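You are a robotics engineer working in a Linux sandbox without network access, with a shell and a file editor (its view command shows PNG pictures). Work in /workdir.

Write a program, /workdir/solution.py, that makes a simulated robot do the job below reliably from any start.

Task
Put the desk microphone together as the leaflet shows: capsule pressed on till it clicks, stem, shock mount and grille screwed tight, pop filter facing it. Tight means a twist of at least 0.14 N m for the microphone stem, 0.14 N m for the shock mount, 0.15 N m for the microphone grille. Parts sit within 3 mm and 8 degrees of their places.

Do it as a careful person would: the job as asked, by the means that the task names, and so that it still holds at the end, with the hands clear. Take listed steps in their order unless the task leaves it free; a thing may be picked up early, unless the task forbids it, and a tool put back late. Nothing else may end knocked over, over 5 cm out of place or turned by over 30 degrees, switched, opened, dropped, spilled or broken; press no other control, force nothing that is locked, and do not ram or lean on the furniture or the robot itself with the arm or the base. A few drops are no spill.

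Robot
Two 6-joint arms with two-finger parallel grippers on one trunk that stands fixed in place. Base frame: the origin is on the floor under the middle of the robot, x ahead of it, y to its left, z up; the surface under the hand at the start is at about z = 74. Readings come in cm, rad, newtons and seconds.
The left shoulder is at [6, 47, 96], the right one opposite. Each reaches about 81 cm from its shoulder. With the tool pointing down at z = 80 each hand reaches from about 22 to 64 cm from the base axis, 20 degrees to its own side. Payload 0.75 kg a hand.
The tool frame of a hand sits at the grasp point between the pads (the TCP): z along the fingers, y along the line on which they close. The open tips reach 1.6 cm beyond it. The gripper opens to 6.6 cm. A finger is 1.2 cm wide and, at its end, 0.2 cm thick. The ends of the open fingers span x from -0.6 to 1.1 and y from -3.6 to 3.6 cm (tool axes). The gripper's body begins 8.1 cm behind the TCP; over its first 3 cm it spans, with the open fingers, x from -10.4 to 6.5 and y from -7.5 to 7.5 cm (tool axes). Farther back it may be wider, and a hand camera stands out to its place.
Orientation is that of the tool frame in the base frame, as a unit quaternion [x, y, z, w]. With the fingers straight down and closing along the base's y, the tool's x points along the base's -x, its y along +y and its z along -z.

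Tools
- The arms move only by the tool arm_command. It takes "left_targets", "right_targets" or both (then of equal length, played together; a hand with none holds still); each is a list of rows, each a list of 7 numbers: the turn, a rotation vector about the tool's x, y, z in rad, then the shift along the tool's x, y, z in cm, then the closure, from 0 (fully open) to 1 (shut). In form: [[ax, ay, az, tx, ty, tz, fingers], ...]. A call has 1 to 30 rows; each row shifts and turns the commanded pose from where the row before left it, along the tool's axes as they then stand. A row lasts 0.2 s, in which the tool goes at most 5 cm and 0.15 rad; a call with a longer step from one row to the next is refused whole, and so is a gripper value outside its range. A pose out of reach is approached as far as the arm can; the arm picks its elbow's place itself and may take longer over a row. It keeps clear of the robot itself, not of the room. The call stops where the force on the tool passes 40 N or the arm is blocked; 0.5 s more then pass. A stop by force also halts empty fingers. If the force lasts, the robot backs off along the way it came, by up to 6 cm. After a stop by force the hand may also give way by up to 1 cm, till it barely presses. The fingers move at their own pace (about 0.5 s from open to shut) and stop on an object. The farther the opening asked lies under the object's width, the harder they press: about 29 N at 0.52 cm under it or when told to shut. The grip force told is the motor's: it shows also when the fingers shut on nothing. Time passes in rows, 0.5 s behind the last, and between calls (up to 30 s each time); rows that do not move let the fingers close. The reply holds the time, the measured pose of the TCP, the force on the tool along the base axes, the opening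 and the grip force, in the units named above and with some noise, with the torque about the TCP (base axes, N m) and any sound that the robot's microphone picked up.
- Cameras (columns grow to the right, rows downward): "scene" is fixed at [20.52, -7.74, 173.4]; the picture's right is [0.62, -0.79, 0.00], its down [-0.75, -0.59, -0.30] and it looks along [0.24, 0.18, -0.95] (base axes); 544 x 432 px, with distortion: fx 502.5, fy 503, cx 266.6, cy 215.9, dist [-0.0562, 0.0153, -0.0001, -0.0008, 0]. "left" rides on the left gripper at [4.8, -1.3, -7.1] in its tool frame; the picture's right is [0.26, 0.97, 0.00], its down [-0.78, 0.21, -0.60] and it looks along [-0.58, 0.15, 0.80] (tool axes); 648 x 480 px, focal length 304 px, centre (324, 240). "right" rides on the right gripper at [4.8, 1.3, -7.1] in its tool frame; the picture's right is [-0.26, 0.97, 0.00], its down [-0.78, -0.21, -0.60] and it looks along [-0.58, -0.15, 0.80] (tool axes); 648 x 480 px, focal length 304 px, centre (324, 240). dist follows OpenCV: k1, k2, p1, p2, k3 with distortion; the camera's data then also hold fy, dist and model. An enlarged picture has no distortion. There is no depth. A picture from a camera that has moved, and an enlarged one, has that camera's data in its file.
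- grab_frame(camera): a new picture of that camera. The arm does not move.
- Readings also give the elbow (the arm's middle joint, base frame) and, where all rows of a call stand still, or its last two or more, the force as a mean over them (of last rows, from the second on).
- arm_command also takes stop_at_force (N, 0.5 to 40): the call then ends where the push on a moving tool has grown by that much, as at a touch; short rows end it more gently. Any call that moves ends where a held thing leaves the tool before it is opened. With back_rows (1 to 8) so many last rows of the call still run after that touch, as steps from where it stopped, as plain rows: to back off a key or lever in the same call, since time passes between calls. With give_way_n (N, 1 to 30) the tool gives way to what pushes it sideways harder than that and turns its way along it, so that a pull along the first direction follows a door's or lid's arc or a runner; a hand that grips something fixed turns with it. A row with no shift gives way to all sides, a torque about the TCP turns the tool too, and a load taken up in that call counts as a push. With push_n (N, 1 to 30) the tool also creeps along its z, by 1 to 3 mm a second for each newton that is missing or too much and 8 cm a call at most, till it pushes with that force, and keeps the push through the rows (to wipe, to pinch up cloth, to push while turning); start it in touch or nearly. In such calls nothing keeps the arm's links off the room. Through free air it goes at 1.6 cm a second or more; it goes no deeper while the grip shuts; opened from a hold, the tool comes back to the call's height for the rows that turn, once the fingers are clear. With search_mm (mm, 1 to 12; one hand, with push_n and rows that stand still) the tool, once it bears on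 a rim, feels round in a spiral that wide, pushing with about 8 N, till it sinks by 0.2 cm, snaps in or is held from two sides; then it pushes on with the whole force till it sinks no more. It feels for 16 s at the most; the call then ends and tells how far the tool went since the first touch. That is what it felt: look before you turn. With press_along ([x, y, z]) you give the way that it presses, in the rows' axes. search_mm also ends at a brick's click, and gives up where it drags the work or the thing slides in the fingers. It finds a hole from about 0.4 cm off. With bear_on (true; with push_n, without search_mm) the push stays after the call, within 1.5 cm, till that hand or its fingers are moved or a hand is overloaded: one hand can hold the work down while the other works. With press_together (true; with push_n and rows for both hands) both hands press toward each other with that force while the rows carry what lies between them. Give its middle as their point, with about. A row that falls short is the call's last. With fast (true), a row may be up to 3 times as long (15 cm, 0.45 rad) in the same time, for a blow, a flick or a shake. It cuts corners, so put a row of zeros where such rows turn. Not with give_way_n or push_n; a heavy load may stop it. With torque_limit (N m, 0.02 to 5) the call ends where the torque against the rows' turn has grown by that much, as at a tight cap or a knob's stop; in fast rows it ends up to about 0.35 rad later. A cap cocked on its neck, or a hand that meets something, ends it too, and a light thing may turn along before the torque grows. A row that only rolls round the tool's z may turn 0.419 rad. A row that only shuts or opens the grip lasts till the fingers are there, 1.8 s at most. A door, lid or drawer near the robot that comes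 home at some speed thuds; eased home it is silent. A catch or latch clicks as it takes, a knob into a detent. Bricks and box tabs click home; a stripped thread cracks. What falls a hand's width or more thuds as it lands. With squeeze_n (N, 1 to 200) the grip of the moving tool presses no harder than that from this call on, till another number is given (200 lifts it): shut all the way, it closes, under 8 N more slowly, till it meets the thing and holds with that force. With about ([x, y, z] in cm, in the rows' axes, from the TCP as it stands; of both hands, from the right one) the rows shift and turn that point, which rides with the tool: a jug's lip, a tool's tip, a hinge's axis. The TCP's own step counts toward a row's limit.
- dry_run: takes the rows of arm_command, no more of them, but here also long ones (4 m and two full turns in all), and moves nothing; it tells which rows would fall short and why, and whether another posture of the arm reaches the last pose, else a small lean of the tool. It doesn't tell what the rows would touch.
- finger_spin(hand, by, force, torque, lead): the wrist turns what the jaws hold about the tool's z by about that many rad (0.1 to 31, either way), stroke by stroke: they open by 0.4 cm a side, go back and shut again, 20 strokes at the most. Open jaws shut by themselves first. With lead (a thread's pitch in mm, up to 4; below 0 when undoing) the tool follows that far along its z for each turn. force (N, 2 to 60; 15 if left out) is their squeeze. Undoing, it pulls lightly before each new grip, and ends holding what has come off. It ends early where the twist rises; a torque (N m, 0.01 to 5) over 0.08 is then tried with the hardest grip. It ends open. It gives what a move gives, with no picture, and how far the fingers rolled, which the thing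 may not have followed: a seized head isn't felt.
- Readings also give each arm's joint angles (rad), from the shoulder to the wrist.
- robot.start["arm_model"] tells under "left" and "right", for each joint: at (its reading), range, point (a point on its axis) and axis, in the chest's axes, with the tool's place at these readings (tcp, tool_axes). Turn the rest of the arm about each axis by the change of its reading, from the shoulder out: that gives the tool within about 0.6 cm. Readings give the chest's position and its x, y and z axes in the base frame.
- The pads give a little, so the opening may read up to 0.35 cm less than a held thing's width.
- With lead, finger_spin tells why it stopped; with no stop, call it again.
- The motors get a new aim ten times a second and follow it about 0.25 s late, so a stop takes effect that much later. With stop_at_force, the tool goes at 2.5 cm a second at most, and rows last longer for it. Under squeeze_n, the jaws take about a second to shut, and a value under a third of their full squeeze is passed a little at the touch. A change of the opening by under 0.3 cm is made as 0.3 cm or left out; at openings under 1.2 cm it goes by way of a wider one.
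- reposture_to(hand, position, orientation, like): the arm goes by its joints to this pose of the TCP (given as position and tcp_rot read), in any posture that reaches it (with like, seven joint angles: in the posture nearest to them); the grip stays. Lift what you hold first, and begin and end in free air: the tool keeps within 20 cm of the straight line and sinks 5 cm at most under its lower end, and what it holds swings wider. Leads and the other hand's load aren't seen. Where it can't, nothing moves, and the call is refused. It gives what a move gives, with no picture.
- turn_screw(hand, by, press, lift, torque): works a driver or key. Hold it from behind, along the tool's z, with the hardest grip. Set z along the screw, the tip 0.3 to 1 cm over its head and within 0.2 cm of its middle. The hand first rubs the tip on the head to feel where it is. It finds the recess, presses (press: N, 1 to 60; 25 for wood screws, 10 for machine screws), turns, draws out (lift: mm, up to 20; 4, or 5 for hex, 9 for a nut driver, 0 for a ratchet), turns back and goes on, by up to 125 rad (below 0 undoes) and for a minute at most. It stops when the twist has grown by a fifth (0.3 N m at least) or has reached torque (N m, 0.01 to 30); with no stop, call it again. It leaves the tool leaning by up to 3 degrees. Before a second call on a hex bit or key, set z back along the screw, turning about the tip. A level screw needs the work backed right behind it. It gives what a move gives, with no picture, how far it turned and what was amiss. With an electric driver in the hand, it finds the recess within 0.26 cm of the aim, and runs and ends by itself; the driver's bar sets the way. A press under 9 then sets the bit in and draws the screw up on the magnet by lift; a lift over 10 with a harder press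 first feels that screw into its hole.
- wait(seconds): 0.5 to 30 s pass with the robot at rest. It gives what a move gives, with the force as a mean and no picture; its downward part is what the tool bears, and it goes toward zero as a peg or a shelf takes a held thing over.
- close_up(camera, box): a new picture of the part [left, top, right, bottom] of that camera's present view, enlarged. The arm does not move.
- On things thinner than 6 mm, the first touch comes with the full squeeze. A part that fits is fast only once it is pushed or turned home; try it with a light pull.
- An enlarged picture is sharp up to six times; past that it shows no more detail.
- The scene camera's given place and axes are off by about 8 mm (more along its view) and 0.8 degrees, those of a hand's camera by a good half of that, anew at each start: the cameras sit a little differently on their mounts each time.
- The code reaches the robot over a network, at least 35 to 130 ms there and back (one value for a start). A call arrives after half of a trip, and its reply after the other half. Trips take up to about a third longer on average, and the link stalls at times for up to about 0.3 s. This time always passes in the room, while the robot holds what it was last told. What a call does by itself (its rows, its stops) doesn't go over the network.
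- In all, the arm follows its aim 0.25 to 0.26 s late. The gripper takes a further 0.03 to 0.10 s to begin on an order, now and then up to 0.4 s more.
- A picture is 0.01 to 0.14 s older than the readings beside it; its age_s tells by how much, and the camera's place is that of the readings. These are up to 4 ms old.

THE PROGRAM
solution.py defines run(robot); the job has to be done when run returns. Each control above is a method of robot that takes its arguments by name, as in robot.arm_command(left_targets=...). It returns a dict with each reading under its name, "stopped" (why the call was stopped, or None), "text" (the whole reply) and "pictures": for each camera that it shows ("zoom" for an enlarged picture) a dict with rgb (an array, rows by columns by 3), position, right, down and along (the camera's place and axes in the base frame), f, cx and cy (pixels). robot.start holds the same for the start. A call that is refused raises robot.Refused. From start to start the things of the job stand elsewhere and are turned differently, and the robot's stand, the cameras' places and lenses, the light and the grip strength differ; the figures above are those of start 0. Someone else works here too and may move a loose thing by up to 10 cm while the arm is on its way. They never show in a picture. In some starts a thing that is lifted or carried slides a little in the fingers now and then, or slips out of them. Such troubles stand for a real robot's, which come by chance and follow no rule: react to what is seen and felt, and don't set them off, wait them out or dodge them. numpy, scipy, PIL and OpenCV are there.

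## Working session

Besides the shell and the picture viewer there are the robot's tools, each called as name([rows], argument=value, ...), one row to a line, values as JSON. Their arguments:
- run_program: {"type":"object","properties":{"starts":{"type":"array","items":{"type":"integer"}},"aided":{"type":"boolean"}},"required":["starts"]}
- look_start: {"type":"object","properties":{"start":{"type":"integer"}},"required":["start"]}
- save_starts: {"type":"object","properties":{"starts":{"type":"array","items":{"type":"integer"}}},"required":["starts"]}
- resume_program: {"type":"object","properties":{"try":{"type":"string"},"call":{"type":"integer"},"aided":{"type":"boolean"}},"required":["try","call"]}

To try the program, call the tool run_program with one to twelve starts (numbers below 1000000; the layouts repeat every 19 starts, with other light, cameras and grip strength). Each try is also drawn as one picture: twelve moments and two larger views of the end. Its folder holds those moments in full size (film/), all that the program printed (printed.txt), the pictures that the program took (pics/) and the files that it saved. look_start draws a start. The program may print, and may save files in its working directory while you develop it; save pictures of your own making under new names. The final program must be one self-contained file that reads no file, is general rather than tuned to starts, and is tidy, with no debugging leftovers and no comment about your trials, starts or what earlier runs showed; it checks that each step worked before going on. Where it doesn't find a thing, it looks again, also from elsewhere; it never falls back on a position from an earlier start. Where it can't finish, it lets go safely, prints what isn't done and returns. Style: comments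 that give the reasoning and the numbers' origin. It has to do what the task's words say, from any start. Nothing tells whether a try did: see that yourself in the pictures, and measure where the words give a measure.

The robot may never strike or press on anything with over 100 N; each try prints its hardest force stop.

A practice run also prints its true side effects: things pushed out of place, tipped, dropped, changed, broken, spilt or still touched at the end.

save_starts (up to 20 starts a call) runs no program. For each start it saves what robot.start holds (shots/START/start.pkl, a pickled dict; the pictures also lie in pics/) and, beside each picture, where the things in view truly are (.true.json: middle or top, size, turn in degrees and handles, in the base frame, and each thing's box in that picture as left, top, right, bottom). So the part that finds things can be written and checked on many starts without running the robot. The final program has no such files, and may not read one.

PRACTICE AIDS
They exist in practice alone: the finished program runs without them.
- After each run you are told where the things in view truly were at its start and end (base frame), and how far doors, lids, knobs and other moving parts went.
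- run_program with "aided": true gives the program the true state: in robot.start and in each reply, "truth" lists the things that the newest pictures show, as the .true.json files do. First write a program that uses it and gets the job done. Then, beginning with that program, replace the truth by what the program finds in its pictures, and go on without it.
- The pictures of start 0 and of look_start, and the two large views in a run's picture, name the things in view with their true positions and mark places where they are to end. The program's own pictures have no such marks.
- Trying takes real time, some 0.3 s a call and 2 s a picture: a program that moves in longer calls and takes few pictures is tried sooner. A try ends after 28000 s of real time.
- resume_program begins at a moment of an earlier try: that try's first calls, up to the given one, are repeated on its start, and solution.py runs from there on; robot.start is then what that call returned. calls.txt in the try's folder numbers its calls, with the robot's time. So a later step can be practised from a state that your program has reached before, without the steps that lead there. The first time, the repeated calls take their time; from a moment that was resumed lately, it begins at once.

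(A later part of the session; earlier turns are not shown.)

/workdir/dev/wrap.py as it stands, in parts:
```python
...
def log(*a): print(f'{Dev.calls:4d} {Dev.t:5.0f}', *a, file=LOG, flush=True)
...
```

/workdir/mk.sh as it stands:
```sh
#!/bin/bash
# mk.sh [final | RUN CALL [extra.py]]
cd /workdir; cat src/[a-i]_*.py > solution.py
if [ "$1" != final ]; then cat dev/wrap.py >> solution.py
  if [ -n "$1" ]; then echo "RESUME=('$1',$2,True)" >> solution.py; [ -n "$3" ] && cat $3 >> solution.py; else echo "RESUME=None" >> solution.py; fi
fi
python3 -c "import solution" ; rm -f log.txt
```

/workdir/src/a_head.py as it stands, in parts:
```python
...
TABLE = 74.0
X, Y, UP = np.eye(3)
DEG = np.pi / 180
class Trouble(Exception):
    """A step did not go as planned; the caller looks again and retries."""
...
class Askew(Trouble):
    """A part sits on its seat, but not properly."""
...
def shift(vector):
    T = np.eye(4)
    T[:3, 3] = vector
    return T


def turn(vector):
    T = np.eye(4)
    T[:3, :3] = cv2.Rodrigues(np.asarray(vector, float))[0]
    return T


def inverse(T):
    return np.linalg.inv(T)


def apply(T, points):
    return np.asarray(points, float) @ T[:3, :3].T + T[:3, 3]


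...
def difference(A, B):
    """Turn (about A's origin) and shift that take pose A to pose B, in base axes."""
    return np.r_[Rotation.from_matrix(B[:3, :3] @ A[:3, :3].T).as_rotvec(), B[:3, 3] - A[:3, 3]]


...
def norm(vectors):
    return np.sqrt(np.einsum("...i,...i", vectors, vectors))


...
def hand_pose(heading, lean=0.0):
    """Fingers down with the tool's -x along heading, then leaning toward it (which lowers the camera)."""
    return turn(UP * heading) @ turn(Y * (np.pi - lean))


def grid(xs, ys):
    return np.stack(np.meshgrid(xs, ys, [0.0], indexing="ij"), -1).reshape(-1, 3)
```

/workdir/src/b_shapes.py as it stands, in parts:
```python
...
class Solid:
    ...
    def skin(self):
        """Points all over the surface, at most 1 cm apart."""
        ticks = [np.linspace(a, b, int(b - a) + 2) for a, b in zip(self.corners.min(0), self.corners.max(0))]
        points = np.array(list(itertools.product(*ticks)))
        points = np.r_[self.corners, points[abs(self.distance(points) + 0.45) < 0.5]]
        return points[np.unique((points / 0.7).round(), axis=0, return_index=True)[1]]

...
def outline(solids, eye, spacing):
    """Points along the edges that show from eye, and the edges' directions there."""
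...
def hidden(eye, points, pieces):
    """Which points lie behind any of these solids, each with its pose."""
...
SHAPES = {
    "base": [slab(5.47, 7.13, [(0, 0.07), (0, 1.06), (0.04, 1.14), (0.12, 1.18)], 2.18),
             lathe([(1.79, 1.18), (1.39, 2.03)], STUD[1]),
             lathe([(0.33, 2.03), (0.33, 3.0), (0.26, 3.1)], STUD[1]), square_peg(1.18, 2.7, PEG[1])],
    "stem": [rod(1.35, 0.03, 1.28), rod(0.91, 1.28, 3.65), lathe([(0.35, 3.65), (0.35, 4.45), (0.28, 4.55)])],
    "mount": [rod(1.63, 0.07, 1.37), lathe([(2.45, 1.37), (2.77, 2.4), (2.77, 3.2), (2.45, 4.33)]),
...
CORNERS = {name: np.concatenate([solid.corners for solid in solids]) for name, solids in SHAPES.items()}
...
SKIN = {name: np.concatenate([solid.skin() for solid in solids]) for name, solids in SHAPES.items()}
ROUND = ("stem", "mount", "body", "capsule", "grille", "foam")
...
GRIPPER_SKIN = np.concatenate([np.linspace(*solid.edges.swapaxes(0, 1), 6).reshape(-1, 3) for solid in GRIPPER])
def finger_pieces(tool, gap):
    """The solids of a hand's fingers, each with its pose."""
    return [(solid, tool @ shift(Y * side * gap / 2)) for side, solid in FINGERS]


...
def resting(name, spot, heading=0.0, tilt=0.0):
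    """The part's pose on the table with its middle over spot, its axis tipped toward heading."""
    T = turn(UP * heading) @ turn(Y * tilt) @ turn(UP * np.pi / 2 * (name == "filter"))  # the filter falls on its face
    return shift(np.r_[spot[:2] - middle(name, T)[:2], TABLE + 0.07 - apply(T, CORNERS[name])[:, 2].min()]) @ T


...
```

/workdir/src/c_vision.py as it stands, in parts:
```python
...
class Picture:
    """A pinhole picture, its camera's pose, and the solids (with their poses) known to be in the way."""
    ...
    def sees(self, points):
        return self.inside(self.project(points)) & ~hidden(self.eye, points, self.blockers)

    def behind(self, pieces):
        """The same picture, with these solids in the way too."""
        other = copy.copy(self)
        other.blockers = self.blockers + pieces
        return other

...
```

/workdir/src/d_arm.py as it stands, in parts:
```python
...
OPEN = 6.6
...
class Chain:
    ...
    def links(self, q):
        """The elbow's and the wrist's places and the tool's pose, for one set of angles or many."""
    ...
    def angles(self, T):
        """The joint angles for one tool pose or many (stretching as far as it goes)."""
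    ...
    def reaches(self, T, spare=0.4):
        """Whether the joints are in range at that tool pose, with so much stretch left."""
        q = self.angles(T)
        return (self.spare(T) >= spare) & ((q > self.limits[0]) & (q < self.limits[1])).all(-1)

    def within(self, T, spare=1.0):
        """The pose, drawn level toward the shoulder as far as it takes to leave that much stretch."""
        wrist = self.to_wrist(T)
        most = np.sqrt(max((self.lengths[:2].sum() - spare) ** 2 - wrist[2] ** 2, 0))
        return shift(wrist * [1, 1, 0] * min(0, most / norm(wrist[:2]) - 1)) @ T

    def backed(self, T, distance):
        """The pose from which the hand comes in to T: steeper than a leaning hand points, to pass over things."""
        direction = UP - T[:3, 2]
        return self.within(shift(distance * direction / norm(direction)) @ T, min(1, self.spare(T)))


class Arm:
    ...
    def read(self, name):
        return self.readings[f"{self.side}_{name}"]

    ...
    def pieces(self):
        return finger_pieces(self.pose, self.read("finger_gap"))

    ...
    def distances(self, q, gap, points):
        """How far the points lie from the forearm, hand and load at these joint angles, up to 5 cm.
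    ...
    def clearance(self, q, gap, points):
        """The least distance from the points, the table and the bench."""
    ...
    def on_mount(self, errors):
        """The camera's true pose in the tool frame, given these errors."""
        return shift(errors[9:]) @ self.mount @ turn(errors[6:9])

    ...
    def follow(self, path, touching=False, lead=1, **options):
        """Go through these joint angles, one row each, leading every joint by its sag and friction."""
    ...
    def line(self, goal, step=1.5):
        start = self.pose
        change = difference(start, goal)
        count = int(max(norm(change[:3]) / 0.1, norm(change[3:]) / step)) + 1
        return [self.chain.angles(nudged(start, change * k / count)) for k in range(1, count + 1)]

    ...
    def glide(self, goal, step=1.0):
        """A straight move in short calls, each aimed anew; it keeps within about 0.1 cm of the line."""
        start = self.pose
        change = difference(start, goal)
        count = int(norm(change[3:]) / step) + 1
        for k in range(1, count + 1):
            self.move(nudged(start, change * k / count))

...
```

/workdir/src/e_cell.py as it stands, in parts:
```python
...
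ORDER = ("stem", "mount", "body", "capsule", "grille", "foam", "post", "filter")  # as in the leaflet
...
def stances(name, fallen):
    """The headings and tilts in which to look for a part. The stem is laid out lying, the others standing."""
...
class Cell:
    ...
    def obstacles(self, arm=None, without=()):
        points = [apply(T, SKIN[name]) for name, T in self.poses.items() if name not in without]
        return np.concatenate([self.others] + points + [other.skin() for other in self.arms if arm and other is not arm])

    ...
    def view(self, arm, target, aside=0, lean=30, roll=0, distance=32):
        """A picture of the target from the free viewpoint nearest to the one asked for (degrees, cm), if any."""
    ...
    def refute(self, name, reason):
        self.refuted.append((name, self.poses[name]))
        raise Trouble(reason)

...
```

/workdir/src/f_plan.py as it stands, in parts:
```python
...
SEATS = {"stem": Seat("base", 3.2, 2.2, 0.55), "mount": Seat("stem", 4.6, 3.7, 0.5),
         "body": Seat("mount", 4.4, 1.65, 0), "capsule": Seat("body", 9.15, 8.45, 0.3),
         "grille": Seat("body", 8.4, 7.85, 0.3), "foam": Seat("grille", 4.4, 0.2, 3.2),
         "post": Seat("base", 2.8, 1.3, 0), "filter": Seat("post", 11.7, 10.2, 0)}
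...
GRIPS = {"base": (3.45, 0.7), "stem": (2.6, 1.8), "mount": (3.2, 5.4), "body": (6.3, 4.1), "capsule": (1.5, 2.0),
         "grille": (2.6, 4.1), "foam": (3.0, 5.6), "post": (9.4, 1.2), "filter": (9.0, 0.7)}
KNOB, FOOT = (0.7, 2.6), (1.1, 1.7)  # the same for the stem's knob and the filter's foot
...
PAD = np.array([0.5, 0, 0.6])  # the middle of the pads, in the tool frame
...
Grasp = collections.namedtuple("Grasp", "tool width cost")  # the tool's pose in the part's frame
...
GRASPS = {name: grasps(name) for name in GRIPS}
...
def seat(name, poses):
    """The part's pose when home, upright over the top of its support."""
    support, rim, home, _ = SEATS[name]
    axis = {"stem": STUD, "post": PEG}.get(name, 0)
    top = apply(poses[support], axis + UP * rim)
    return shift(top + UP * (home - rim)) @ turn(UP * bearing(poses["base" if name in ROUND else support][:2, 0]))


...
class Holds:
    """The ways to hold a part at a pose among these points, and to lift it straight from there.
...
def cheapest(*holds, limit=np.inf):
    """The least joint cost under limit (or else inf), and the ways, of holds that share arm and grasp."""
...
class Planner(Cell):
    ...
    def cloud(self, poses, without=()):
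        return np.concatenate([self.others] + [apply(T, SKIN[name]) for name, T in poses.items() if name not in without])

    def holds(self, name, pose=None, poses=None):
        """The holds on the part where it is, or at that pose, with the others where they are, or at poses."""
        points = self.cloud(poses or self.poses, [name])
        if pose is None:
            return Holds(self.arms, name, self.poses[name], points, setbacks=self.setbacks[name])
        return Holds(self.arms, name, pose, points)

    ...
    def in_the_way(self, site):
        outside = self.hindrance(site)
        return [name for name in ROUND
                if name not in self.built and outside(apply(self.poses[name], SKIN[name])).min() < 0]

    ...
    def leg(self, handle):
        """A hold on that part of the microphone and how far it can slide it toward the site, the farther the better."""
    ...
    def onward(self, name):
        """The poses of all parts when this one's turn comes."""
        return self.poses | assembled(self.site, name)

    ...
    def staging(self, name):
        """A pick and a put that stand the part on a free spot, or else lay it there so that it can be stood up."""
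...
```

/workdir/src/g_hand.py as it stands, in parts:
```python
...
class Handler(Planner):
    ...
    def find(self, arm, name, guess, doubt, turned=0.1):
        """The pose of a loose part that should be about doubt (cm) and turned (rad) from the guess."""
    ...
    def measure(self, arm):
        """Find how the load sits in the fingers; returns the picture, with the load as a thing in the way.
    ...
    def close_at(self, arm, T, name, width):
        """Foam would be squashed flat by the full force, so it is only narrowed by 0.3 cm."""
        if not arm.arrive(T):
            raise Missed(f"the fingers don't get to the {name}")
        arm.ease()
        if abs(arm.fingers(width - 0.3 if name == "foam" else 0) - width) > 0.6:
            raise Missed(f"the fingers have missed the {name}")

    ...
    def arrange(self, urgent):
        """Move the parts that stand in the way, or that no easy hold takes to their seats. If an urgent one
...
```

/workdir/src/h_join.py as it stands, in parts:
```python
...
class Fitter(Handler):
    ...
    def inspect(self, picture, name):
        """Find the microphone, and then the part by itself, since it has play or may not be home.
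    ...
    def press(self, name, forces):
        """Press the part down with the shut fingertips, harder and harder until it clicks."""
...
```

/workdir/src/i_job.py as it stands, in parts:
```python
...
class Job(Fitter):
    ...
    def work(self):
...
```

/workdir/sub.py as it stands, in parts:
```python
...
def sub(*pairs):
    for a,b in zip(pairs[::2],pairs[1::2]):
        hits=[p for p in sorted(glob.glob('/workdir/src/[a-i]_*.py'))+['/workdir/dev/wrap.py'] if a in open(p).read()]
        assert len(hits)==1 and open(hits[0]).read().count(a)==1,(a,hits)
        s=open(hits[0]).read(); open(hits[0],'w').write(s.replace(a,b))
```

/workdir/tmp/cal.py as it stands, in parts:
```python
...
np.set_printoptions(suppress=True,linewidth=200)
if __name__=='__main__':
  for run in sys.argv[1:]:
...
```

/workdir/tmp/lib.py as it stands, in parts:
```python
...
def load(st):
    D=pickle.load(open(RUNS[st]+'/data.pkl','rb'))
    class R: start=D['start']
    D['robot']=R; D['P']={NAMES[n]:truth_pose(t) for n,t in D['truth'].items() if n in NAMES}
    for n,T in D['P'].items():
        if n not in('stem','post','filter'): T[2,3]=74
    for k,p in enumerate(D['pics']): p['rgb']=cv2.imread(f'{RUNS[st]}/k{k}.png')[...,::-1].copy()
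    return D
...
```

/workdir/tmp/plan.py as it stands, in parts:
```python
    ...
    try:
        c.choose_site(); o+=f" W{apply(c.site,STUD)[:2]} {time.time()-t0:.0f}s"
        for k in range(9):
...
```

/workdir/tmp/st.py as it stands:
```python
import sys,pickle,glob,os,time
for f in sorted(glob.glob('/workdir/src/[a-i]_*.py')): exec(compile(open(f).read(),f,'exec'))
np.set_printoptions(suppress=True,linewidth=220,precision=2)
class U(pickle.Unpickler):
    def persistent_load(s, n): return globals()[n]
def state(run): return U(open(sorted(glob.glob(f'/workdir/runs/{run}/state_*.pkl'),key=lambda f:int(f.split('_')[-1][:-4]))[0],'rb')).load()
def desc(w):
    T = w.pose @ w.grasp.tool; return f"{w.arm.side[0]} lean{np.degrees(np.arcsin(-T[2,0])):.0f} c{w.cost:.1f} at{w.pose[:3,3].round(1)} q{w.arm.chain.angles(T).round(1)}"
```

```bash
cd /workdir; export OMP_NUM_THREADS=1 OPENBLAS_NUM_THREADS=1; cat > tmp/t2.py <<'E'
exec(open('/workdir/tmp/st.py').read())
j=state('064_start14')
pts=np.array([[100,0,74.]])
for name,st in (('capsule',(0,0)),('capsule',(0,np.pi)),('mount',(0,0)),('stem',(0,100*DEG)),('stem',(90*DEG,100*DEG))):
  print(name,st)
  for y in (-10,-5,-2,0):
    print(y,*[f"{cheapest(Holds(j.arms,name,resting(name,np.array([x,y,74.]),*st),pts))[0]:5.1f}" for x in range(56,70)])
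E
python3 tmp/t2.py; python3 - <<'E'
import json,glob,numpy as np
for d in sorted(glob.glob('/workdir/shots/*'),key=lambda d:int(d.split('/')[-1]))[:19]:
    f=glob.glob(d+'/pics/*scene*.true.json')
    if not f: continue
    t=json.load(open(f[0])); t=t if isinstance(t,list) else t.get('things',t)
    o=[]
    for x in t:
        if 'centre' in x and any(k in x['name'] for k in ('microphone','mount','foam','filter')):
            c=np.array(x['centre'][:2]); r=min(np.linalg.norm(c-[6,47]),np.linalg.norm(c-[6,-47]))
            if r>64: o.append(f"{x['name'].split()[-1]} {r:.0f}")
    print(d.split('/')[-1],o)
E
```

```text
capsule (0, 0)
0 ['base 66']
1 ['body 69', 'mount 67', 'capsule 65']
2 ['base 69']
3 ['base 65', 'leaflet 81']
4 ['base 65', 'mount 67']
5 ['base 68', 'leaflet 78']
6 ['base 67', 'windshield 65']
7 []
8 ['base 68', 'body 70']
9 ['base 69']
10 ['post 65']
11 []
12 ['base 65']
13 ['base 66', 'post 64']
14 ['base 67', 'capsule 69']
15 ['base 65']
16 ['base 65', 'body 64', 'stem 66', 'capsule 66']
17 ['body 65']
18 ['stem 68', 'leaflet 73']Traceback (most recent call last):
  File "/workdir/tmp/t2.py", line 7, in <module>
    print(y,*[f"{cheapest(Holds(j.arms,name,resting(name,np.array([x,y,74.]),*st),pts))[0]:5.1f}" for x in range(56,70)])
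                 ~~~~~~~~^^^^^^^^^^^^^^^^^^^^^^^^^^^^^^^^^^^^^^^^^^^^^^^^^^^^^^^^^^^^^^
  File "/workdir/src/f_plan.py", line 142, in cheapest
    if holds[0].way(key).cost < np.inf:
       ~~~~~~~~~~~~^^^^^
  File "/workdir/src/f_plan.py", line 129, in way
    cost = efforts[k] + crowding(arm, self.variants[k] @ grasp.tool, opening(grasp.width), self.points)
                        ~~~~~~~~^^^^^^^^^^^^^^^^^^^^^^^^^^^^^^^^^^^^^^^^^^^^^^^^^^^^^^^^^^^^^^^^^^^^^^^
  File "/workdir/src/f_plan.py", line 92, in crowding
    least = min(least, arm.clearance(arm.chain.angles(pose), gap, points) if arm.chain.reaches(pose, 0.3) else 0)
                       ~~~~~~~~~~~~~^^^^^^^^^^^^^^^^^^^^^^^^^^^^^^^^^^^^^
  File "/workdir/src/d_arm.py", line 164, in clearance
    return min(tips[:, 2].min() + 0.7 - TABLE, gripper[:, 2].min() - TABLE, self.distances(q, gap, points).min(),
                                                                            ~~~~~~~~~~~~~~~~~~~~~~~~~~~~~~~~~~^^
    return umr_minimum(a, axis, None, out, keepdims, initial, where)
ValueError: zero-size array to reduction operation minimum which has no identity
```

```bash
cd /workdir; export OMP_NUM_THREADS=1 OPENBLAS_NUM_THREADS=1; cat sub.py; python3 - <<'E'
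from sub import sub
sub("self.distances(q, gap, points).min(),\n","self.distances(q, gap, points).min(initial=5),\n")
E
python3 tmp/t2.py
```

```text
import glob
def sub(*pairs):
    for a,b in zip(pairs[::2],pairs[1::2]):
        hits=[p for p in sorted(glob.glob('/workdir/src/[a-i]_*.py'))+['/workdir/dev/wrap.py'] if a in open(p).read()]
        assert len(hits)==1 and open(hits[0]).read().count(a)==1,(a,hits)
        s=open(hits[0]).read(); open(hits[0],'w').write(s.replace(a,b))
capsule (0, 0)
-10   2.5   2.8   2.8   2.8   2.9   3.1   3.6   3.8   3.9   4.1   4.4   5.5   7.1   inf
-5   2.8   3.1   3.4   3.7   3.9   4.0   4.2   5.2   6.0   7.4   inf   inf   inf   inf
-2   3.7   3.8   3.9   4.1   4.3   5.3   6.0   7.4   inf   inf   inf   inf   inf   inf
0   3.9   4.0   4.2   4.6   5.8   7.3   inf   inf   inf   inf   inf   inf   inf   inf
capsule (0, 3.141592653589793)
-10   inf   inf   inf   inf   inf   inf   inf   inf   inf   inf   inf   inf   inf   inf
-5   inf   inf   inf   inf   inf   inf   inf   inf   inf   inf   inf   inf   inf   inf
-2   inf   inf   inf   inf   inf   inf   inf   inf   inf   inf   inf   inf   inf   inf
0   inf   inf   inf   inf   inf   inf   inf   inf   inf   inf   inf   inf   inf   inf
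mount (0, 0)
-10   0.3   0.5   0.5   0.4   0.6   0.8   1.3   1.3   1.4   1.6   2.0   2.6   3.3   3.8
-5   0.5   0.8   1.1   1.4   1.4   1.5   1.8   2.2   3.1   3.5   7.0   inf   inf   inf
-2   1.3   1.4   1.4   1.6   1.9   2.4   3.5   3.6   inf   inf   inf   inf   inf   inf
0   1.4   1.5   1.8   2.2   3.1   3.4   6.6   inf   inf   inf   inf   inf   inf   inf
stem (0, 1.7453292519943295)
-10   2.8   3.0   3.4   4.0   4.6   7.0   7.4   8.1   9.6   inf   inf   inf   inf   inf
-5   6.7   7.0   7.4   7.9   8.6   inf   inf   inf   inf   inf   inf   inf   inf   inf
-2   7.8   8.4  11.6   inf   inf   inf   inf   inf   inf   inf   inf   inf   inf   inf
0   9.8  12.0   inf   inf   inf   inf   inf   inf   inf   inf   inf   inf   inf   inf
stem (1.5707963267948966, 1.7453292519943295)
-10   3.8   4.5   6.7   7.0   7.3   7.9   8.6  10.5  11.0  11.6   inf   inf   inf   inf
-5   7.0   7.4   7.9   8.6  10.8  11.4  12.0   inf   inf   inf   inf   inf   inf   inf
-2   8.1   8.8  11.2  11.7   inf   inf   inf   inf   inf   inf   inf   inf   inf   inf
0  10.0  10.6  11.1   inf   inf   inf   inf   inf   inf   inf   inf   inf   inf   inf
```

```bash
cd /workdir; export OMP_NUM_THREADS=1 OPENBLAS_NUM_THREADS=1; cp -r src tmp/src_064; python3 - <<'E'
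from sub import sub
sub('''class Askew(Trouble):
    """A part sits on its seat, but not properly."""''','''class Askew(Trouble):
    """A part sits badly on its seat or in the fingers; it is known where it is, and can be taken anew."""''',
# --- arm
'''    def skin(self):
        """Points on the hand and forearm, for the other arm to keep clear of."""
        elbow, wrist, T = self.chain.links(self.q)
''','''    def skin(self, q):
        """Points on the hand and forearm at these joint angles."""
        elbow, wrist, T = self.chain.links(q)
''',
'''        return np.concatenate([tube, apply(T, GRIPPER_SKIN)] + [apply(P, solid.corners) for solid, P in self.pieces()])
''','''        fingers = [apply(P, solid.corners) for solid, P in finger_pieces(T, self.read("finger_gap"))]
        return np.concatenate([tube, apply(T, GRIPPER_SKIN), *fingers])
''',
'''        return np.concatenate([self.others] + points + [other.skin() for other in self.arms if arm and other is not arm])
''','''        points += [other.skin(other.q) for other in self.arms if arm and other is not arm]
        return np.concatenate([self.others, *points])
''',
'''        data = self.robot.grab_frame(camera=self.side)["pictures"][self.side]
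        return Picture(data, self.pose @ self.on_mount(self.errors), self.pieces())
''','''        data = self.robot.grab_frame(camera=self.side)["pictures"][self.side]
        self.picture = Picture(data, self.pose @ self.on_mount(self.errors), self.pieces())
        return self.picture

    def would_see(self, T, points, pieces):
        """Which points the camera would see at that tool pose, past the fingers, the load and these solids."""
        picture = copy.copy(self.picture)
        picture.pose = T @ self.on_mount(self.errors)
        picture.blockers = finger_pieces(T, self.read("finger_gap")) + pieces
        return picture.behind([(solid, T @ self.held) for solid in SHAPES[self.load]]).sees(points)
''',
'''        self.way = None  # how it was taken
''','''        self.way = None  # how it was taken
        self.picture = None  # the camera's latest
''',
# --- grasps
'''KNOB, FOOT = (0.7, 2.6), (1.1, 1.7)  # the same for the stem's knob and the filter's foot
''','''# The same near the foot, for a part that lies or stands on its head.
LOW_GRIPS = {"stem": (0.7, 2.6), "mount": (2.5, 5.4), "capsule": (0.4, 2.0), "filter": (1.1, 1.7)}
''',
'''round ones get 24''','''round ones get 36''','''TURNS.get(name, 24)''','''TURNS.get(name, 36)''',
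'''    a thin one is then taken with the very tips, which must stay off the table, the stem also by its knob
    and the filter by its foot."""''','''    a thin one is then taken with the very tips, which must stay off the table."""''',
'''        for (height, width), back in itertools.product([GRIPS[name]] + [KNOB] * (name == "stem" and lean > 60), backs):
''','''        low = lean > 60 if name == "stem" else abs(lean) > 100 and name in ("mount", "capsule")
        for (height, width), back in itertools.product([GRIPS[name]] + ([LOW_GRIPS[name]] if low else []), backs):
''',
'''    for lean in range(40, 91, 10) if name == "filter" else ():
        tool = shift(UP * FOOT[0]) @ hand_pose(90 * DEG, lean * DEG) @ shift(-PAD - UP * 0.45)
        found.append(Grasp(tool, FOOT[1], 3))
''','''    for lean in range(40, 91, 10) if name == "filter" else ():  # its disc lies flat, so the foot is all there is
        height, width = LOW_GRIPS[name]
        found.append(Grasp(shift(UP * height) @ hand_pose(90 * DEG, lean * DEG) @ shift(-PAD - UP * 0.45), width, 3))
''',
# --- planner
'''        self.setbacks = {name: np.zeros((2, len(GRASPS[name]))) for name in GRASPS}  # extra costs, by arm and grasp
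''','''        # Extra costs, by arm and grasp, of holds that have failed in taking a part, and in seating it.
        self.missed, self.misled = ({name: np.zeros((2, len(GRASPS[name]))) for name in GRASPS} for _ in range(2))

    @contextlib.contextmanager
    def blaming(self, setbacks, name, way, trouble):
        """After that trouble, this hold and those like it count dearer, so that it isn't simply repeated."""
        try:
            yield
        except trouble:
            setbacks[name][way.key[0], [grasp.tool[:3, 2] @ way.grasp.tool[:3, 2] > 0.95 for grasp in GRASPS[name]]] += 3
            raise
''',
'''setbacks=self.setbacks[name])''','''setbacks=self.missed[name])''',
'''self.cloud(poses, [name]), lift)''','''self.cloud(poses, [name]), lift, self.misled[name])''',
'''        fixed = self.cloud(racked)
''','''        fixed = self.cloud(racked)
        tolls = {name: 1 if cheapest(self.holds(name))[0] < np.inf else 6 for name in ROUND if name not in self.built}
''',
'''sites.append((len(self.in_the_way(site)) + way''','''sites.append((sum(map(tolls.get, self.in_the_way(site))) + way''',
'''    def spots(self, name, near):
        """Free spots for the part: near that place, with room round them, and about 48 cm from a shoulder,
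        where that hand can lean any way."""
        spots = grid(np.arange(29, 57, 3), np.arange(-35, 30, 3)) + UP * TABLE
        room = KDTree(self.cloud(self.poses, [name])[:, :2]).query(spots[:, :2])[0]
''','''    def obstructor(self, name, movable):
        """Of these parts, the one most in the way of an arm that is to take this one, and points on that arm."""
        _, way = cheapest(self.holds(name, None, {other: T for other, T in self.poses.items() if other not in movable}))
        if not way or not movable:
            return None, ()
        q = way.arm.chain.angles(way.arm.chain.backed(way.pose @ way.grasp.tool, 1))
        rooms = {other: way.arm.distances(q, OPEN, apply(self.poses[other], SKIN[other])).min() for other in movable}
        nearest = min(rooms, key=rooms.get)
        return (nearest, way.arm.skin(q)) if rooms[nearest] < 4 else (None, ())

    def spots(self, name, near, avoid=()):
        """Free spots for the part: near that place, with room round them, off the points to avoid, and about
        48 cm from a shoulder, where that hand can lean any way."""
        spots = grid(np.arange(29, 57, 3), np.arange(-35, 30, 3)) + UP * TABLE
        room = KDTree(np.vstack([self.cloud(self.poses, [name]), *avoid])[:, :2]).query(spots[:, :2])[0]
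''',
'''    def staging(self, name):''','''    def staging(self, name, avoid):''',
'''        picks, later, spots = self.holds(name), self.onward(name), self.spots(name, self.poses[name][:3, 3])
''','''        picks, later, spots = self.holds(name), self.onward(name), self.spots(name, self.poses[name][:3, 3], avoid)
''',
# --- handler
'''        try:
            self.close_at(arm, self.find(arm, name, pose, 0.3, 0.04) @ tool, name, way.grasp.width)
        except Missed:  # this hold and those like it count dearer from now on
            alike = [grasp.tool[:3, 2] @ tool[:3, 2] > 0.95 for grasp in GRASPS[name]]
            self.setbacks[name][way.key[0], alike] += 3
            raise
''','''        with self.blaming(self.missed, name, way, Missed):
            self.close_at(arm, self.find(arm, name, pose, 0.3, 0.04) @ tool, name, way.grasp.width)
''',
'''        arm.load, arm.way, arm.held = name, way, inverse(way.grasp.tool)
        del self.poses[name]
        arm.glide(shift(2.5 * UP) @ arm.pose, 0.7)  # straight up, which frees a part from its peg
        self.measure(arm)
''','''        arm.load, arm.way, arm.held = name, way, inverse(way.grasp.tool)
        from_table = apply(self.poses.pop(name), CORNERS[name])[:, 2].min() < TABLE + 0.6
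        lifted = shift(2.5 * UP) @ arm.pose
        arm.glide(lifted, 0.7)  # straight up, which frees a part from its peg
        self.measure(arm)
        if from_table and norm(apply(way.grasp.tool @ arm.held, PAD) - PAD) > 1.1:  # the pads are 2 cm long
            self.put(way._replace(pose=shift(-2.5 * UP) @ lifted @ inverse(way.grasp.tool)))
            raise Askew(f"the {name} has slid in the fingers")
''',
'''self.poses[name], self.setbacks[name][:] = way.pose, 0''','''self.poses[name], self.missed[name][:] = way.pose, 0''',
'''        """Move the parts that stand in the way, or that no easy hold takes to their seats. If an urgent one
        can't be taken, its close neighbours are moved first; the others wait for their turn."""''',
'''        """Move the parts that stand in the way, or that no easy hold takes to their seats. If one can't be
        taken, and can't wait until its turn has cleared the way, what obstructs the arm is moved first."""''',
'''            costs = {name: cheapest(self.holds(name))[0] for name in loose}
            name = min((name for name in todo if costs[name] < np.inf), key=costs.get, default=None)
            if name is None:
                stuck = next((name for name in todo if name in urgent + hindering), None)
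                if stuck is None:
                    return
                gaps = {name: norm((self.poses[name] - self.poses[stuck])[:2, 3])
                        for name in loose if costs[name] < np.inf and not moves[name]}
                name = min(gaps, key=gaps.get, default=None)
                if gaps.get(name, np.inf) > 16:
                    self.refute(stuck, f"no hand can get at the {stuck}")
            moves[name] += 1
            pick, put = self.staging(name)
''','''            costs = {name: cheapest(self.holds(name))[0] for name in ORDER if name not in self.built}
            movable = [name for name in costs if costs[name] < np.inf]
            name, avoid = min((name for name in todo if name in movable), key=costs.get, default=None), ()
            for stuck in todo:
                if not name and (stuck in urgent + hindering
                                 or cheapest(self.holds(stuck, None, self.onward(stuck)))[0] == np.inf):
                    name, avoid = self.obstructor(stuck, [other for other in movable if moves[other] < 3])
                if not name and stuck in urgent:
                    self.refute(stuck, f"no hand can get at the {stuck}")
            if not name:
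                return
            moves[name] += 1
            pick, put = self.staging(name, avoid)
''',
'''                arm.follow(arm.line(shift(aim) @ start, 0.8), touching=True)
''','''                if arm.follow(arm.line(shift(aim) @ start, 0.8), touching=True):
                    raise Trouble("the base has slipped out of the fingers, or met something")
''',
# --- fitter
'''        A part that sits askew, on the rim or beside its seat counts as loose again, at the pose found.
''','''        A part that sits askew, on the rim or beside its seat counts as loose again, at the pose found.
        Tells whether enough of the part was in view.
''',
'''        off = difference(home, askew.pose)
''','''        if fit.length < 4:
            return False
        off = difference(home, askew.pose)
''',
'''            self.built, self.poses[name] = self.fast.copy(), askew.pose
''','''            self.built, self.poses[name] = [other for other in self.built if other != name], askew.pose
''',
'''            raise Trouble(f"the {name} is not on its seat")
        self.poses[name] = fit.pose
''','''            raise Trouble(f"the {name} is not on its seat")
        self.poses[name] = fit.pose
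        return True
''',
'''        """The tool pose nearest beside T from which the load leaves the camera a fair view of its support."""
        support, points, views = SEATS[arm.load].support, self.obstacles(arm), []
        least = min(2, arm.clearance(arm.chain.angles(T), arm.read("finger_gap"), points) - 0.3)
        for aside in (0, 2.5, -2.5, 5, -5):
            P = arm.chain.within(shift(aside * T[:3, 1] * [1, 1, 0]) @ T, 0.3)
            if not aside or arm.clearance(arm.chain.angles(P), arm.read("finger_gap"), points) > least:
                eye = (P @ arm.on_mount(arm.errors))[:3, 3]
                edges = apply(self.poses[support], outline(SHAPES[support], apply(inverse(self.poses[support]), eye), 0.2)[0])
                blockers = finger_pieces(P, arm.read("finger_gap")) + [(solid, P @ arm.held) for solid in SHAPES[arm.load]]
                views.append((min(0.5, 1 - hidden(eye, edges, blockers + self.pieces([support])).mean()), P))
        return max(views, key=lambda view: view[0])[1]
''','''        """A tool pose near T, as high, from which the camera sees about half of the load's support.

        From T itself the load may hide it, and under a leaning hand it lies beyond the picture's edge.
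        """
        support, points, gap = SEATS[arm.load].support, self.obstacles(arm), arm.read("finger_gap")
        least, views = min(2, arm.clearance(arm.chain.angles(T), gap, points) - 0.3), [(-1, T)]
        across, under = T[:3, 1] * [1, 1, 0], self.poses[support]
        for aside, back in itertools.product((0, 2.5, -2.5, 5, -5), (0, 3, 6, 9)):
            step = aside * across + back * np.cross(UP, across)
            halfway, P = (arm.chain.within(shift(share * step) @ T, 0.3) for share in (0.5, 1))
            if all(arm.chain.reaches(pose, 0.2) and arm.clearance(arm.chain.angles(pose), gap, points) > least
                   for pose in (halfway, P)):
                eye = (inverse(under) @ P @ arm.on_mount(arm.errors))[:3, 3]
                seen = arm.would_see(P, apply(under, outline(SHAPES[support], eye, 0.2)[0]), self.pieces([support]))
                views.append((min(0.5, seen.mean()) - 0.015 * norm(step), P))
        return max(views, key=lambda view: view[0])[1]
''',
'''        elif name == "foam":
            self.press(name, (6,))
''','''        elif name == "foam" and (self.poses[name] - seat(name, self.poses))[2, 3] > 0.15:  # mostly it slides home
            self.press(name, (6,))
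''',
# --- job
'''                    self.inspect(picture, name)
                    self.built.append(name)
''','''                    if self.inspect(picture, name):
                        self.built.append(name)
''',
'''            self.slide()
        if name''','''            self.slide()
            self.arrange([])
        if name''',
'''                        self.take(name, pick)
                        self.insert(name, put)
''','''                        self.take(name, pick)
                        with self.blaming(self.misled, name, put, Trouble):
                            self.insert(name, put)
''',
'''        ways = (self.holds(name, resting(name, spot, *stance)).way(arm.way.key)
                for spot in self.spots(name, arm.pose[:3, 3])[:12] for stance in stances(name, True)[::3])
''','''        spots = self.spots(name, arm.pose[:3, 3])
        ways = (self.holds(name, resting(name, spot, *stance)).way(arm.way.key)
                for some in (spots[:12], spots[12::3]) for stance in stances(name, True)[::3] for spot in some)
''',
'''for attempt in range(16):''','''for attempt in range(20):''',
'''            except (Trouble, self.robot.Refused) as trouble:''','''            except (Trouble, self.robot.Refused, np.linalg.LinAlgError) as trouble:''',
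"log('   outlook', round(float((r - T)[:3, 3] @ T[:3, 1]), 1))","log('   outlook', round(float((r - T)[:3, 3] @ T[:3, 1]), 1), round(float(norm((r - T)[:3, 3])), 1))",
"f'   {who} {n} q{f.quality:.2f} d'","f'   {who} {n} q{f.quality:.2f} l{f.length:.0f} d'",
"    F = job.calibration.fingers;","    job.left.picture = job.right.picture = None; F = job.calibration.fingers;",
)
E
./mk.sh; cat > tmp/t3.py <<'E'
exec(open('/workdir/tmp/st.py').read())
def fresh(run):
    j=state(run); j.missed,j.misled=({n:np.zeros((2,len(GRASPS[n]))) for n in GRASPS} for _ in range(2)); return j
def d2(w):
    T=w.pose@w.grasp.tool; return f"{w.arm.side[0]}{np.degrees(np.arcsin(-T[2,0])):.0f}/{w.cost:.0f}"
class Sim(Job):
    def take(s,n,w): s.o+=f' {n[:4]}:{d2(w)}'; s.n=n; del s.poses[n]
    def put(s,w): s.o+=f'>{d2(w)}'+('L' if w.pose[2,2]<.5 else '')+str(w.pose[:2,3].round()).replace('.',''); s.poses[s.n]=w.pose
    def insert(s,n,w): s.o+=f'>{d2(w)}'; s.poses[n]=seat(n,s.poses); s.built.append(n)
    def fasten(s,n): s.fast.append(n)
    def use(s,a): pass
    def slide(s):
        s.o+=f' W{s.spot[:2]}'
        while norm((s.site-s.poses['base'])[:2,3])>1.5:
            a,step=s.leg(s.fast[:3][-1]); s.o+=f" base:{d2(a)}:{norm(step):.0f}"; s.poses|={n:shift(step)@s.poses[n] for n in s.built}
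def simulate(j,tag):
    j.__class__=Sim; j.o=tag; t0=time.time()
    try: j.work()
    except Trouble as e: j.o+=' TROUBLE '+str(e)
    print(j.o,f'{time.time()-t0:.0f}s',flush=True)
if __name__=='__main__':
  for run in sys.argv[1:]: simulate(fresh(run),run[4:])
E
python3 tmp/t3.py 064_start14 064_start13 064_start11 & python3 tmp/t3.py 064_start15 064_start12 064_start16; wait
```

```text
start15 gril:r-0/0>r0/0[29 -5] stem:l50/11>l-50/7[29  7] W[ 43. -10.] base:r30/1:12 stem:r10/0>r10/0 moun:l40/2>l40/1 body:l40/2>l40/1 caps:r30/3>r30/2 gril:r0/0>r0/0 foam:r0/0>r0/0 post:r20/1>r20/1 filt:r10/1>r10/0 12s
start14 foam:l-0/0>l0/0[47 19] moun:r10/1>r10/0[ 41 -20] stem:r-0/6>r0/2L[ 42 -34] stem:r50/7>r-50/6[ 47 -35] W[35. -6.] base:l30/1:25 stem:r0/0>r0/0 moun:r0/0>r0/0 body:l20/1>l20/0 caps:r40/4>r40/3 gril:l20/1>l20/1 foam:l20/0>l20/1 post:r30/1>r30/2 filt:r10/0>r10/0 19s
start12 foam:r0/0>r0/0[ 50 -35] stem:l50/7>l-50/7[29  4] W[ 41. -10.] base:l30/1:16 stem:r10/0>r10/0 moun:l30/1>l30/1 body:l40/2>l40/1 caps:l40/4>l40/3 gril:r-0/0>r0/0 foam:r0/0>r0/0 post:r20/0>r20/0 filt:r20/2>r20/1 8s
start16 foam:r0/0>r0/0[29 -8] stem:l20/7>l20/4L[44  9] stem:r50/7>r-50/7[41  7] W[ 45. -14.] base:r30/2:16 stem:r30/1>r30/1 moun:r10/0>r10/0 body:r40/2>r40/2 caps:r30/3>r30/2 gril:r-0/0>r0/0 foam:r0/0>r0/0 post:r20/1>r20/1 filt:r0/0>r0/0 18s
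start13 foam:r0/0>r0/0[ 50 -32] caps:l10/2>l10/2[29 -5] stem:l10/3>l10/2L[37 21] stem:l-40/6>l60/8[29 16] W[ 41. -16.] base:l40/1:25 base:r0/0:5 stem:r30/3>r30/2 moun:r10/0>r10/0 body:l50/2>l50/2 caps:r0/2>r0/1 gril:r30/1>r30/1 foam:r0/0>r0/0 post:r31/1>r30/1 filt:r30/4>r30/1 39s
start11 foam:r-0/0>r0/0[ 47 -35] gril:r-0/0>r0/0[29 -5] stem:l10/2>l10/2L[37 -3] stem:r50/7>r-50/7[29  7] W[ 39. -18.] base:r10/1:16 stem:r10/0>r10/0 moun:r30/2>r30/1 body:r20/1>r20/0 caps:r20/2>r20/2 gril:r0/0>r0/0 foam:r0/0>r0/0 post:r20/0>r20/1 filt:r0/2>r0/0 34s
```

run_program(starts=[13,14,15,17,18,3], aided=true)

```text
start 13: the program ran to its end; ended at 1897 s after 1338 calls; force stops 0; side effects: none; picture: runs/065_start13/film.png
truly, at the start (base frame, cm): microphone base middle [59.6, 8.0, 75.6], turned -156.0 degrees; microphone body middle [45.6, 23.5, 78.6], turned -24.0 degrees; foam windshield middle [44.1, -12.1, 76.8], turned 78.0 degrees; pop filter post middle [60.5, -12.6, 81.0], turned -84.0 degrees; pop filter middle [61.4, -21.1, 80.2], turned -84.0 degrees; microphone stem middle [57.4, 20.8, 75.2], turned -91.0 degrees; shock mount middle [30.5, 4.9, 76.2], turned 18.0 degrees; microphone capsule middle [41.4, 3.4, 74.9], turned 114.0 degrees; microphone grille middle [39.3, 10.9, 76.2], turned -112.0 degrees; red sign letter middle [42.5, 31.0, 77.6], turned -98.0 degrees; pink sign letter middle [43.0, 40.5, 77.6], turned -75.0 degrees
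truly, at the end (base frame, cm): microphone base middle [40.8, -14.1, 75.6], turned 154.0 degrees; microphone body middle [40.1, -15.6, 86.1], turned -164.0 degrees; foam windshield middle [40.2, -15.5, 92.4], turned 70.0 degrees; pop filter post middle [43.0, -9.6, 81.1], turned 154.0 degrees; pop filter middle [43.1, -9.7, 90.5], turned -27.0 degrees; microphone stem middle [40.1, -15.6, 78.5], turned 23.0 degrees; shock mount middle [40.1, -15.6, 82.1], turned -16.0 degrees; pink sign letter middle [43.0, 40.5, 77.6], turned -75.0 degrees; purple sign letter middle [42.5, 50.0, 77.6], turned -102.0 degrees; orange sign letter middle [43.0, 59.5, 77.6], turned 80.0 degrees; red sign letter middle [42.5, 31.0, 77.6], turned -98.0 degrees; wooden grip middle [48.0, -61.0, 77.7], turned -90.0 degrees; blue sign letter middle [42.5, 69.0, 77.6], turned -80.0 degrees; sign rail middle [53.0, 50.0, 75.5], turned -90.0 degrees
Looking again: the base has slipped out of the fingers, or met something.
Looking again: the right hand was stopped on its way.

start 14: the program ran to its end; ended at 1550 s after 1075 calls; force stops 0; side effects: none; picture: runs/065_start14/film.png
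truly, at the start (base frame, cm): microphone base middle [58.5, 5.2, 75.6], turned 93.0 degrees; microphone body middle [34.2, 19.5, 78.6], turned 167.0 degrees; foam windshield middle [30.6, 3.4, 76.8], turned -75.0 degrees; pop filter post middle [52.2, -14.6, 81.0], turned -85.0 degrees; pop filter middle [53.0, -23.0, 80.2], turned -85.0 degrees; microphone stem middle [52.9, -5.2, 75.2], turned -24.0 degrees; shock mount middle [42.3, 0.8, 76.2], turned -94.0 degrees; microphone capsule middle [61.2, -4.8, 74.9], turned -174.0 degrees; microphone grille middle [58.4, 23.9, 76.2], turned -113.0 degrees; red sign letter middle [42.5, 31.0, 77.6], turned -98.0 degrees; peg board middle [52.7, -19.6, 75.2], turned -85.0 degrees; pink sign letter middle [43.0, 40.5, 77.6], turned -75.0 degrees; green sign letter middle [63.5, 35.0, 77.6], turned 105.0 degrees; purple sign letter middle [42.5, 50.0, 77.6], turned -102.0 degrees; sign rail middle [53.0, 50.0, 75.5], turned -90.0 degrees; grey sign letter middle [63.0, 45.0, 77.6], turned -85.0 degrees
truly, at the end (base frame, cm): microphone base middle [34.1, -7.0, 75.6], turned 95.0 degrees; microphone body middle [32.4, -7.2, 86.1], turned 104.0 degrees; foam windshield middle [32.5, -7.1, 92.4], turned -113.0 degrees; pop filter post middle [39.1, -6.6, 81.1], turned 5.0 degrees; pop filter middle [39.1, -6.6, 90.5], turned -85.0 degrees; microphone stem middle [32.5, -7.2, 78.5], turned 112.0 degrees; shock mount middle [32.5, -7.2, 82.1], turned -126.0 degrees; pink sign letter middle [43.0, 40.5, 77.6], turned -75.0 degrees; purple sign letter middle [42.5, 50.0, 77.6], turned -102.0 degrees; orange sign letter middle [43.0, 59.5, 77.6], turned 80.0 degrees; wooden grip middle [48.0, -61.0, 77.7], turned -90.0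 degrees; red sign letter middle [42.5, 31.0, 77.6], turned -98.0 degrees; blue sign letter middle [42.5, 69.0, 77.6], turned -80.0 degrees; sign rail middle [53.0, 50.0, 75.5], turned -90.0 degrees; grey sign letter middle [63.0, 45.0, 77.6], turned -85.0 degrees

start 15: the program ran to its end; ended at 1582 s after 1081 calls; force stops 0; side effects: none; picture: runs/065_start15/film.png
truly, at the start (base frame, cm): microphone base middle [53.8, -2.3, 75.6], turned 59.0 degrees; microphone body middle [56.9, 13.2, 78.6], turned 46.0 degrees; foam windshield middle [44.7, -23.3, 76.8], turned -133.0 degrees; pop filter post middle [59.8, -18.3, 81.0], turned -90.0 degrees; pop filter middle [59.8, -26.8, 80.2], turned -90.0 degrees; microphone stem middle [36.8, 0.6, 75.2], turned 140.0 degrees; shock mount middle [43.3, 15.4, 76.2], turned 105.0 degrees; microphone capsule middle [40.1, 7.6, 74.9], turned -5.0 degrees; microphone grille middle [40.3, -9.4, 76.2], turned 116.0 degrees; red sign letter middle [42.5, 26.0, 77.6], turned -98.0 degrees; peg board middle [59.8, -23.3, 75.2], turned -90.0 degrees; pink sign letter middle [43.0, 35.5, 77.6], turned -75.0 degrees
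truly, at the end (base frame, cm): microphone base middle [45.4, -9.7, 75.6], turned 91.0 degrees; microphone body middle [43.7, -9.7, 86.1], turned -13.0 degrees; foam windshield middle [43.7, -9.7, 92.4], turned -114.0 degrees; pop filter post middle [50.3, -9.5, 81.1], turned 0.0 degrees; pop filter middle [50.3, -9.5, 90.5], turned -90.0 degrees; shock mount middle [43.7, -9.7, 82.1], turned -48.0 degrees; microphone grille middle [43.7, -9.7, 91.6], turned 107.0 degrees; pink sign letter middle [43.0, 35.5, 77.6], turned -75.0 degrees; red sign letter middle [42.5, 26.0, 77.6], turned -98.0 degrees; wooden grip middle [48.0, -66.0, 77.7], turned -90.0 degrees; sign rail middle [53.0, 45.0, 75.5], turned -90.0 degrees; grey sign letter middle [63.0, 40.0, 77.6], turned -85.0 degrees
Looking again: the mount is not where it was expected.

start 17: the program ran to its end; ended at 1848 s after 1283 calls; force stops 0; side effects: none; picture: runs/065_start17/film.png
truly, at the start (base frame, cm): microphone base middle [49.2, 0.1, 75.6], turned 84.0 degrees; microphone body middle [61.3, 12.8, 78.6], turned 47.0 degrees; foam windshield middle [36.4, -21.1, 76.8], turned 99.0 degrees; pop filter post middle [58.5, -12.7, 81.0], turned -89.0 degrees; pop filter middle [58.6, -21.2, 80.2], turned -89.0 degrees; microphone stem middle [35.5, 4.4, 75.2], turned -38.0 degrees; shock mount middle [46.8, 13.0, 76.2], turned 70.0 degrees; microphone capsule middle [31.3, -5.2, 74.9], turned 13.0 degrees; microphone grille middle [41.3, -12.7, 76.2], turned -53.0 degrees; red sign letter middle [42.5, 31.0, 77.6], turned -98.0 degrees; peg board middle [58.5, -17.7, 75.2], turned -89.0 degrees; pink sign letter middle [43.0, 40.5, 77.6], turned -75.0 degrees
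truly, at the end (base frame, cm): microphone base middle [43.4, -8.4, 75.6], turned 120.0 degrees; microphone body middle [41.9, -9.2, 86.1], turned -9.0 degrees; foam windshield middle [42.0, -9.2, 92.4], turned 156.0 degrees; pop filter post middle [47.7, -5.9, 81.1], turned -60.0 degrees; pop filter middle [47.7, -5.9, 90.5], turned -61.0 degrees; shock mount middle [42.0, -9.2, 82.1], turned -69.0 degrees; microphone grille middle [41.9, -9.2, 91.6], turned -44.0 degrees; pink sign letter middle [43.0, 40.5, 77.6], turned -75.0 degrees; purple sign letter middle [42.5, 50.0, 77.6], turned -102.0 degrees; orange sign letter middle [43.0, 59.5, 77.6], turned 80.0 degrees; red sign letter middle [42.5, 31.0, 77.6], turned -98.0 degrees; wooden grip middle [48.0, -61.0, 77.7], turned -90.0 degrees; blue sign letter middle [42.5, 69.0, 77.6], turned -80.0 degrees; sign rail middle [53.0, 50.0, 75.5], turned -90.0 degrees; grey sign letter middle [63.0, 45.0, 77.6], turned -85.0 degrees
Looking again: the mount is not where it was expected.
Looking again: the mount is not where it was expected.

start 18: the program ran to its end; ended at 1708 s after 1108 calls; force stops 0; side effects: none; picture: runs/065_start18/film.png
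truly, at the start (base frame, cm): microphone base middle [50.5, -6.5, 75.6], turned -94.0 degrees; microphone body middle [51.1, 5.8, 78.6], turned 170.0 degrees; foam windshield middle [47.0, -22.6, 76.8], turned 16.0 degrees; pop filter post middle [58.9, -22.3, 81.0], turned -103.0 degrees; pop filter middle [57.0, -30.6, 80.2], turned -103.0 degrees; microphone stem middle [61.7, 8.2, 75.2], turned -108.0 degrees; shock mount middle [31.4, -11.3, 76.2], turned -106.0 degrees; microphone capsule middle [48.7, -31.5, 74.9], turned 95.0 degrees; microphone grille middle [33.1, 7.5, 76.2], turned -48.0 degrees; peg board middle [57.8, -27.2, 75.2], turned -103.0 degrees; red sign letter middle [42.5, 21.0, 77.6], turned -98.0 degrees; microphone leaflet middle [74.2, -20.3, 87.3], turned -90.0 degrees; pink sign letter middle [43.0, 30.5, 77.6], turned -75.0 degrees; wooden grip middle [48.0, -71.0, 77.7], turned -90.0 degrees
truly, at the end (base frame, cm): microphone base middle [39.0, -9.2, 75.6], turned -109.0 degrees; microphone body middle [40.6, -9.7, 86.1], turned 145.0 degrees; foam windshield middle [40.6, -9.7, 92.4], turned 7.0 degrees; pop filter post middle [34.4, -7.6, 81.1], turned -109.0 degrees; pop filter middle [34.4, -7.6, 90.5], turned -109.0 degrees; microphone stem middle [40.6, -9.7, 78.5], turned 94.0 degrees; shock mount middle [40.6, -9.7, 82.1], turned -129.0 degrees; microphone grille middle [40.5, -9.7, 91.6], turned -52.0 degrees; orange sign letter middle [43.0, 49.5, 77.6], turned 80.0 degrees; purple sign letter middle [42.5, 40.0, 77.6], turned -102.0 degrees; blue sign letter middle [42.5, 59.0, 77.6], turned -80.0 degrees; pink sign letter middle [43.0, 30.5, 77.6], turned -75.0 degrees; sign rail middle [53.0, 40.0, 75.5], turned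 -90.0 degrees; red sign letter middle [42.5, 21.0, 77.6], turned -98.0 degrees; yellow sign letter middle [63.5, 45.0, 77.6], turned -78.0 degrees

start 3: the program ran to its end; ended at 1958 s after 1303 calls; force stops 0; side effects: none; picture: runs/065_start3/film.png
truly, at the start (base frame, cm): microphone base middle [51.7, -1.0, 75.6], turned 105.0 degrees; microphone body middle [54.5, 12.0, 78.6], turned 58.0 degrees; foam windshield middle [37.8, -22.9, 76.8], turned -97.0 degrees; pop filter post middle [56.9, -15.5, 81.0], turned -73.0 degrees; pop filter middle [59.4, -23.6, 80.2], turned -73.0 degrees; microphone stem middle [32.4, -2.0, 75.2], turned 54.0 degrees; shock mount middle [38.3, 8.6, 76.2], turned -92.0 degrees; microphone capsule middle [29.8, 8.3, 74.9], turned -103.0 degrees; microphone grille middle [34.8, -13.9, 76.2], turned 7.0 degrees; peg board middle [58.4, -20.3, 75.2], turned -73.0 degrees; red sign letter middle [42.5, 26.0, 77.6], turned -98.0 degrees; wooden grip middle [48.0, -66.0, 77.7], turned -90.0 degrees; microphone leaflet middle [77.8, -8.7, 87.3], turned -89.0 degrees
truly, at the end (base frame, cm): microphone base middle [38.9, -14.9, 75.6], turned 108.0 degrees; microphone body middle [37.3, -15.3, 86.1], turned -7.0 degrees; foam windshield middle [37.3, -15.4, 92.4], turned -66.0 degrees; pop filter middle [43.7, -13.4, 90.5], turned -73.0 degrees; shock mount middle [37.4, -15.4, 82.1], turned -137.0 degrees; microphone grille middle [37.3, -15.3, 91.6], turned 2.0 degrees; purple sign letter middle [42.5, 45.0, 77.6], turned -102.0 degrees; orange sign letter middle [43.0, 54.5, 77.6], turned 80.0 degrees; pink sign letter middle [43.0, 35.5, 77.6], turned -75.0 degrees; blue sign letter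 middle [42.5, 64.0, 77.6], turned -80.0 degrees; wooden grip middle [48.0, -66.0, 77.7], turned -90.0 degrees; red sign letter middle [42.5, 26.0, 77.6], turned -98.0 degrees; sign rail middle [53.0, 45.0, 75.5], turned -90.0 degrees; grey sign letter middle [63.0, 40.0, 77.6], turned -85.0 degrees; yellow sign letter middle [63.5, 50.0, 77.6], turned -78.0 degrees
Looking again: the left hand was stopped on its way.
Looking again: the body is not where it was expected.
Looking again: the body is not where it was expected.
Looking again: the body is not where it was expected.
Looking again: the capsule is not where it was expected.
```

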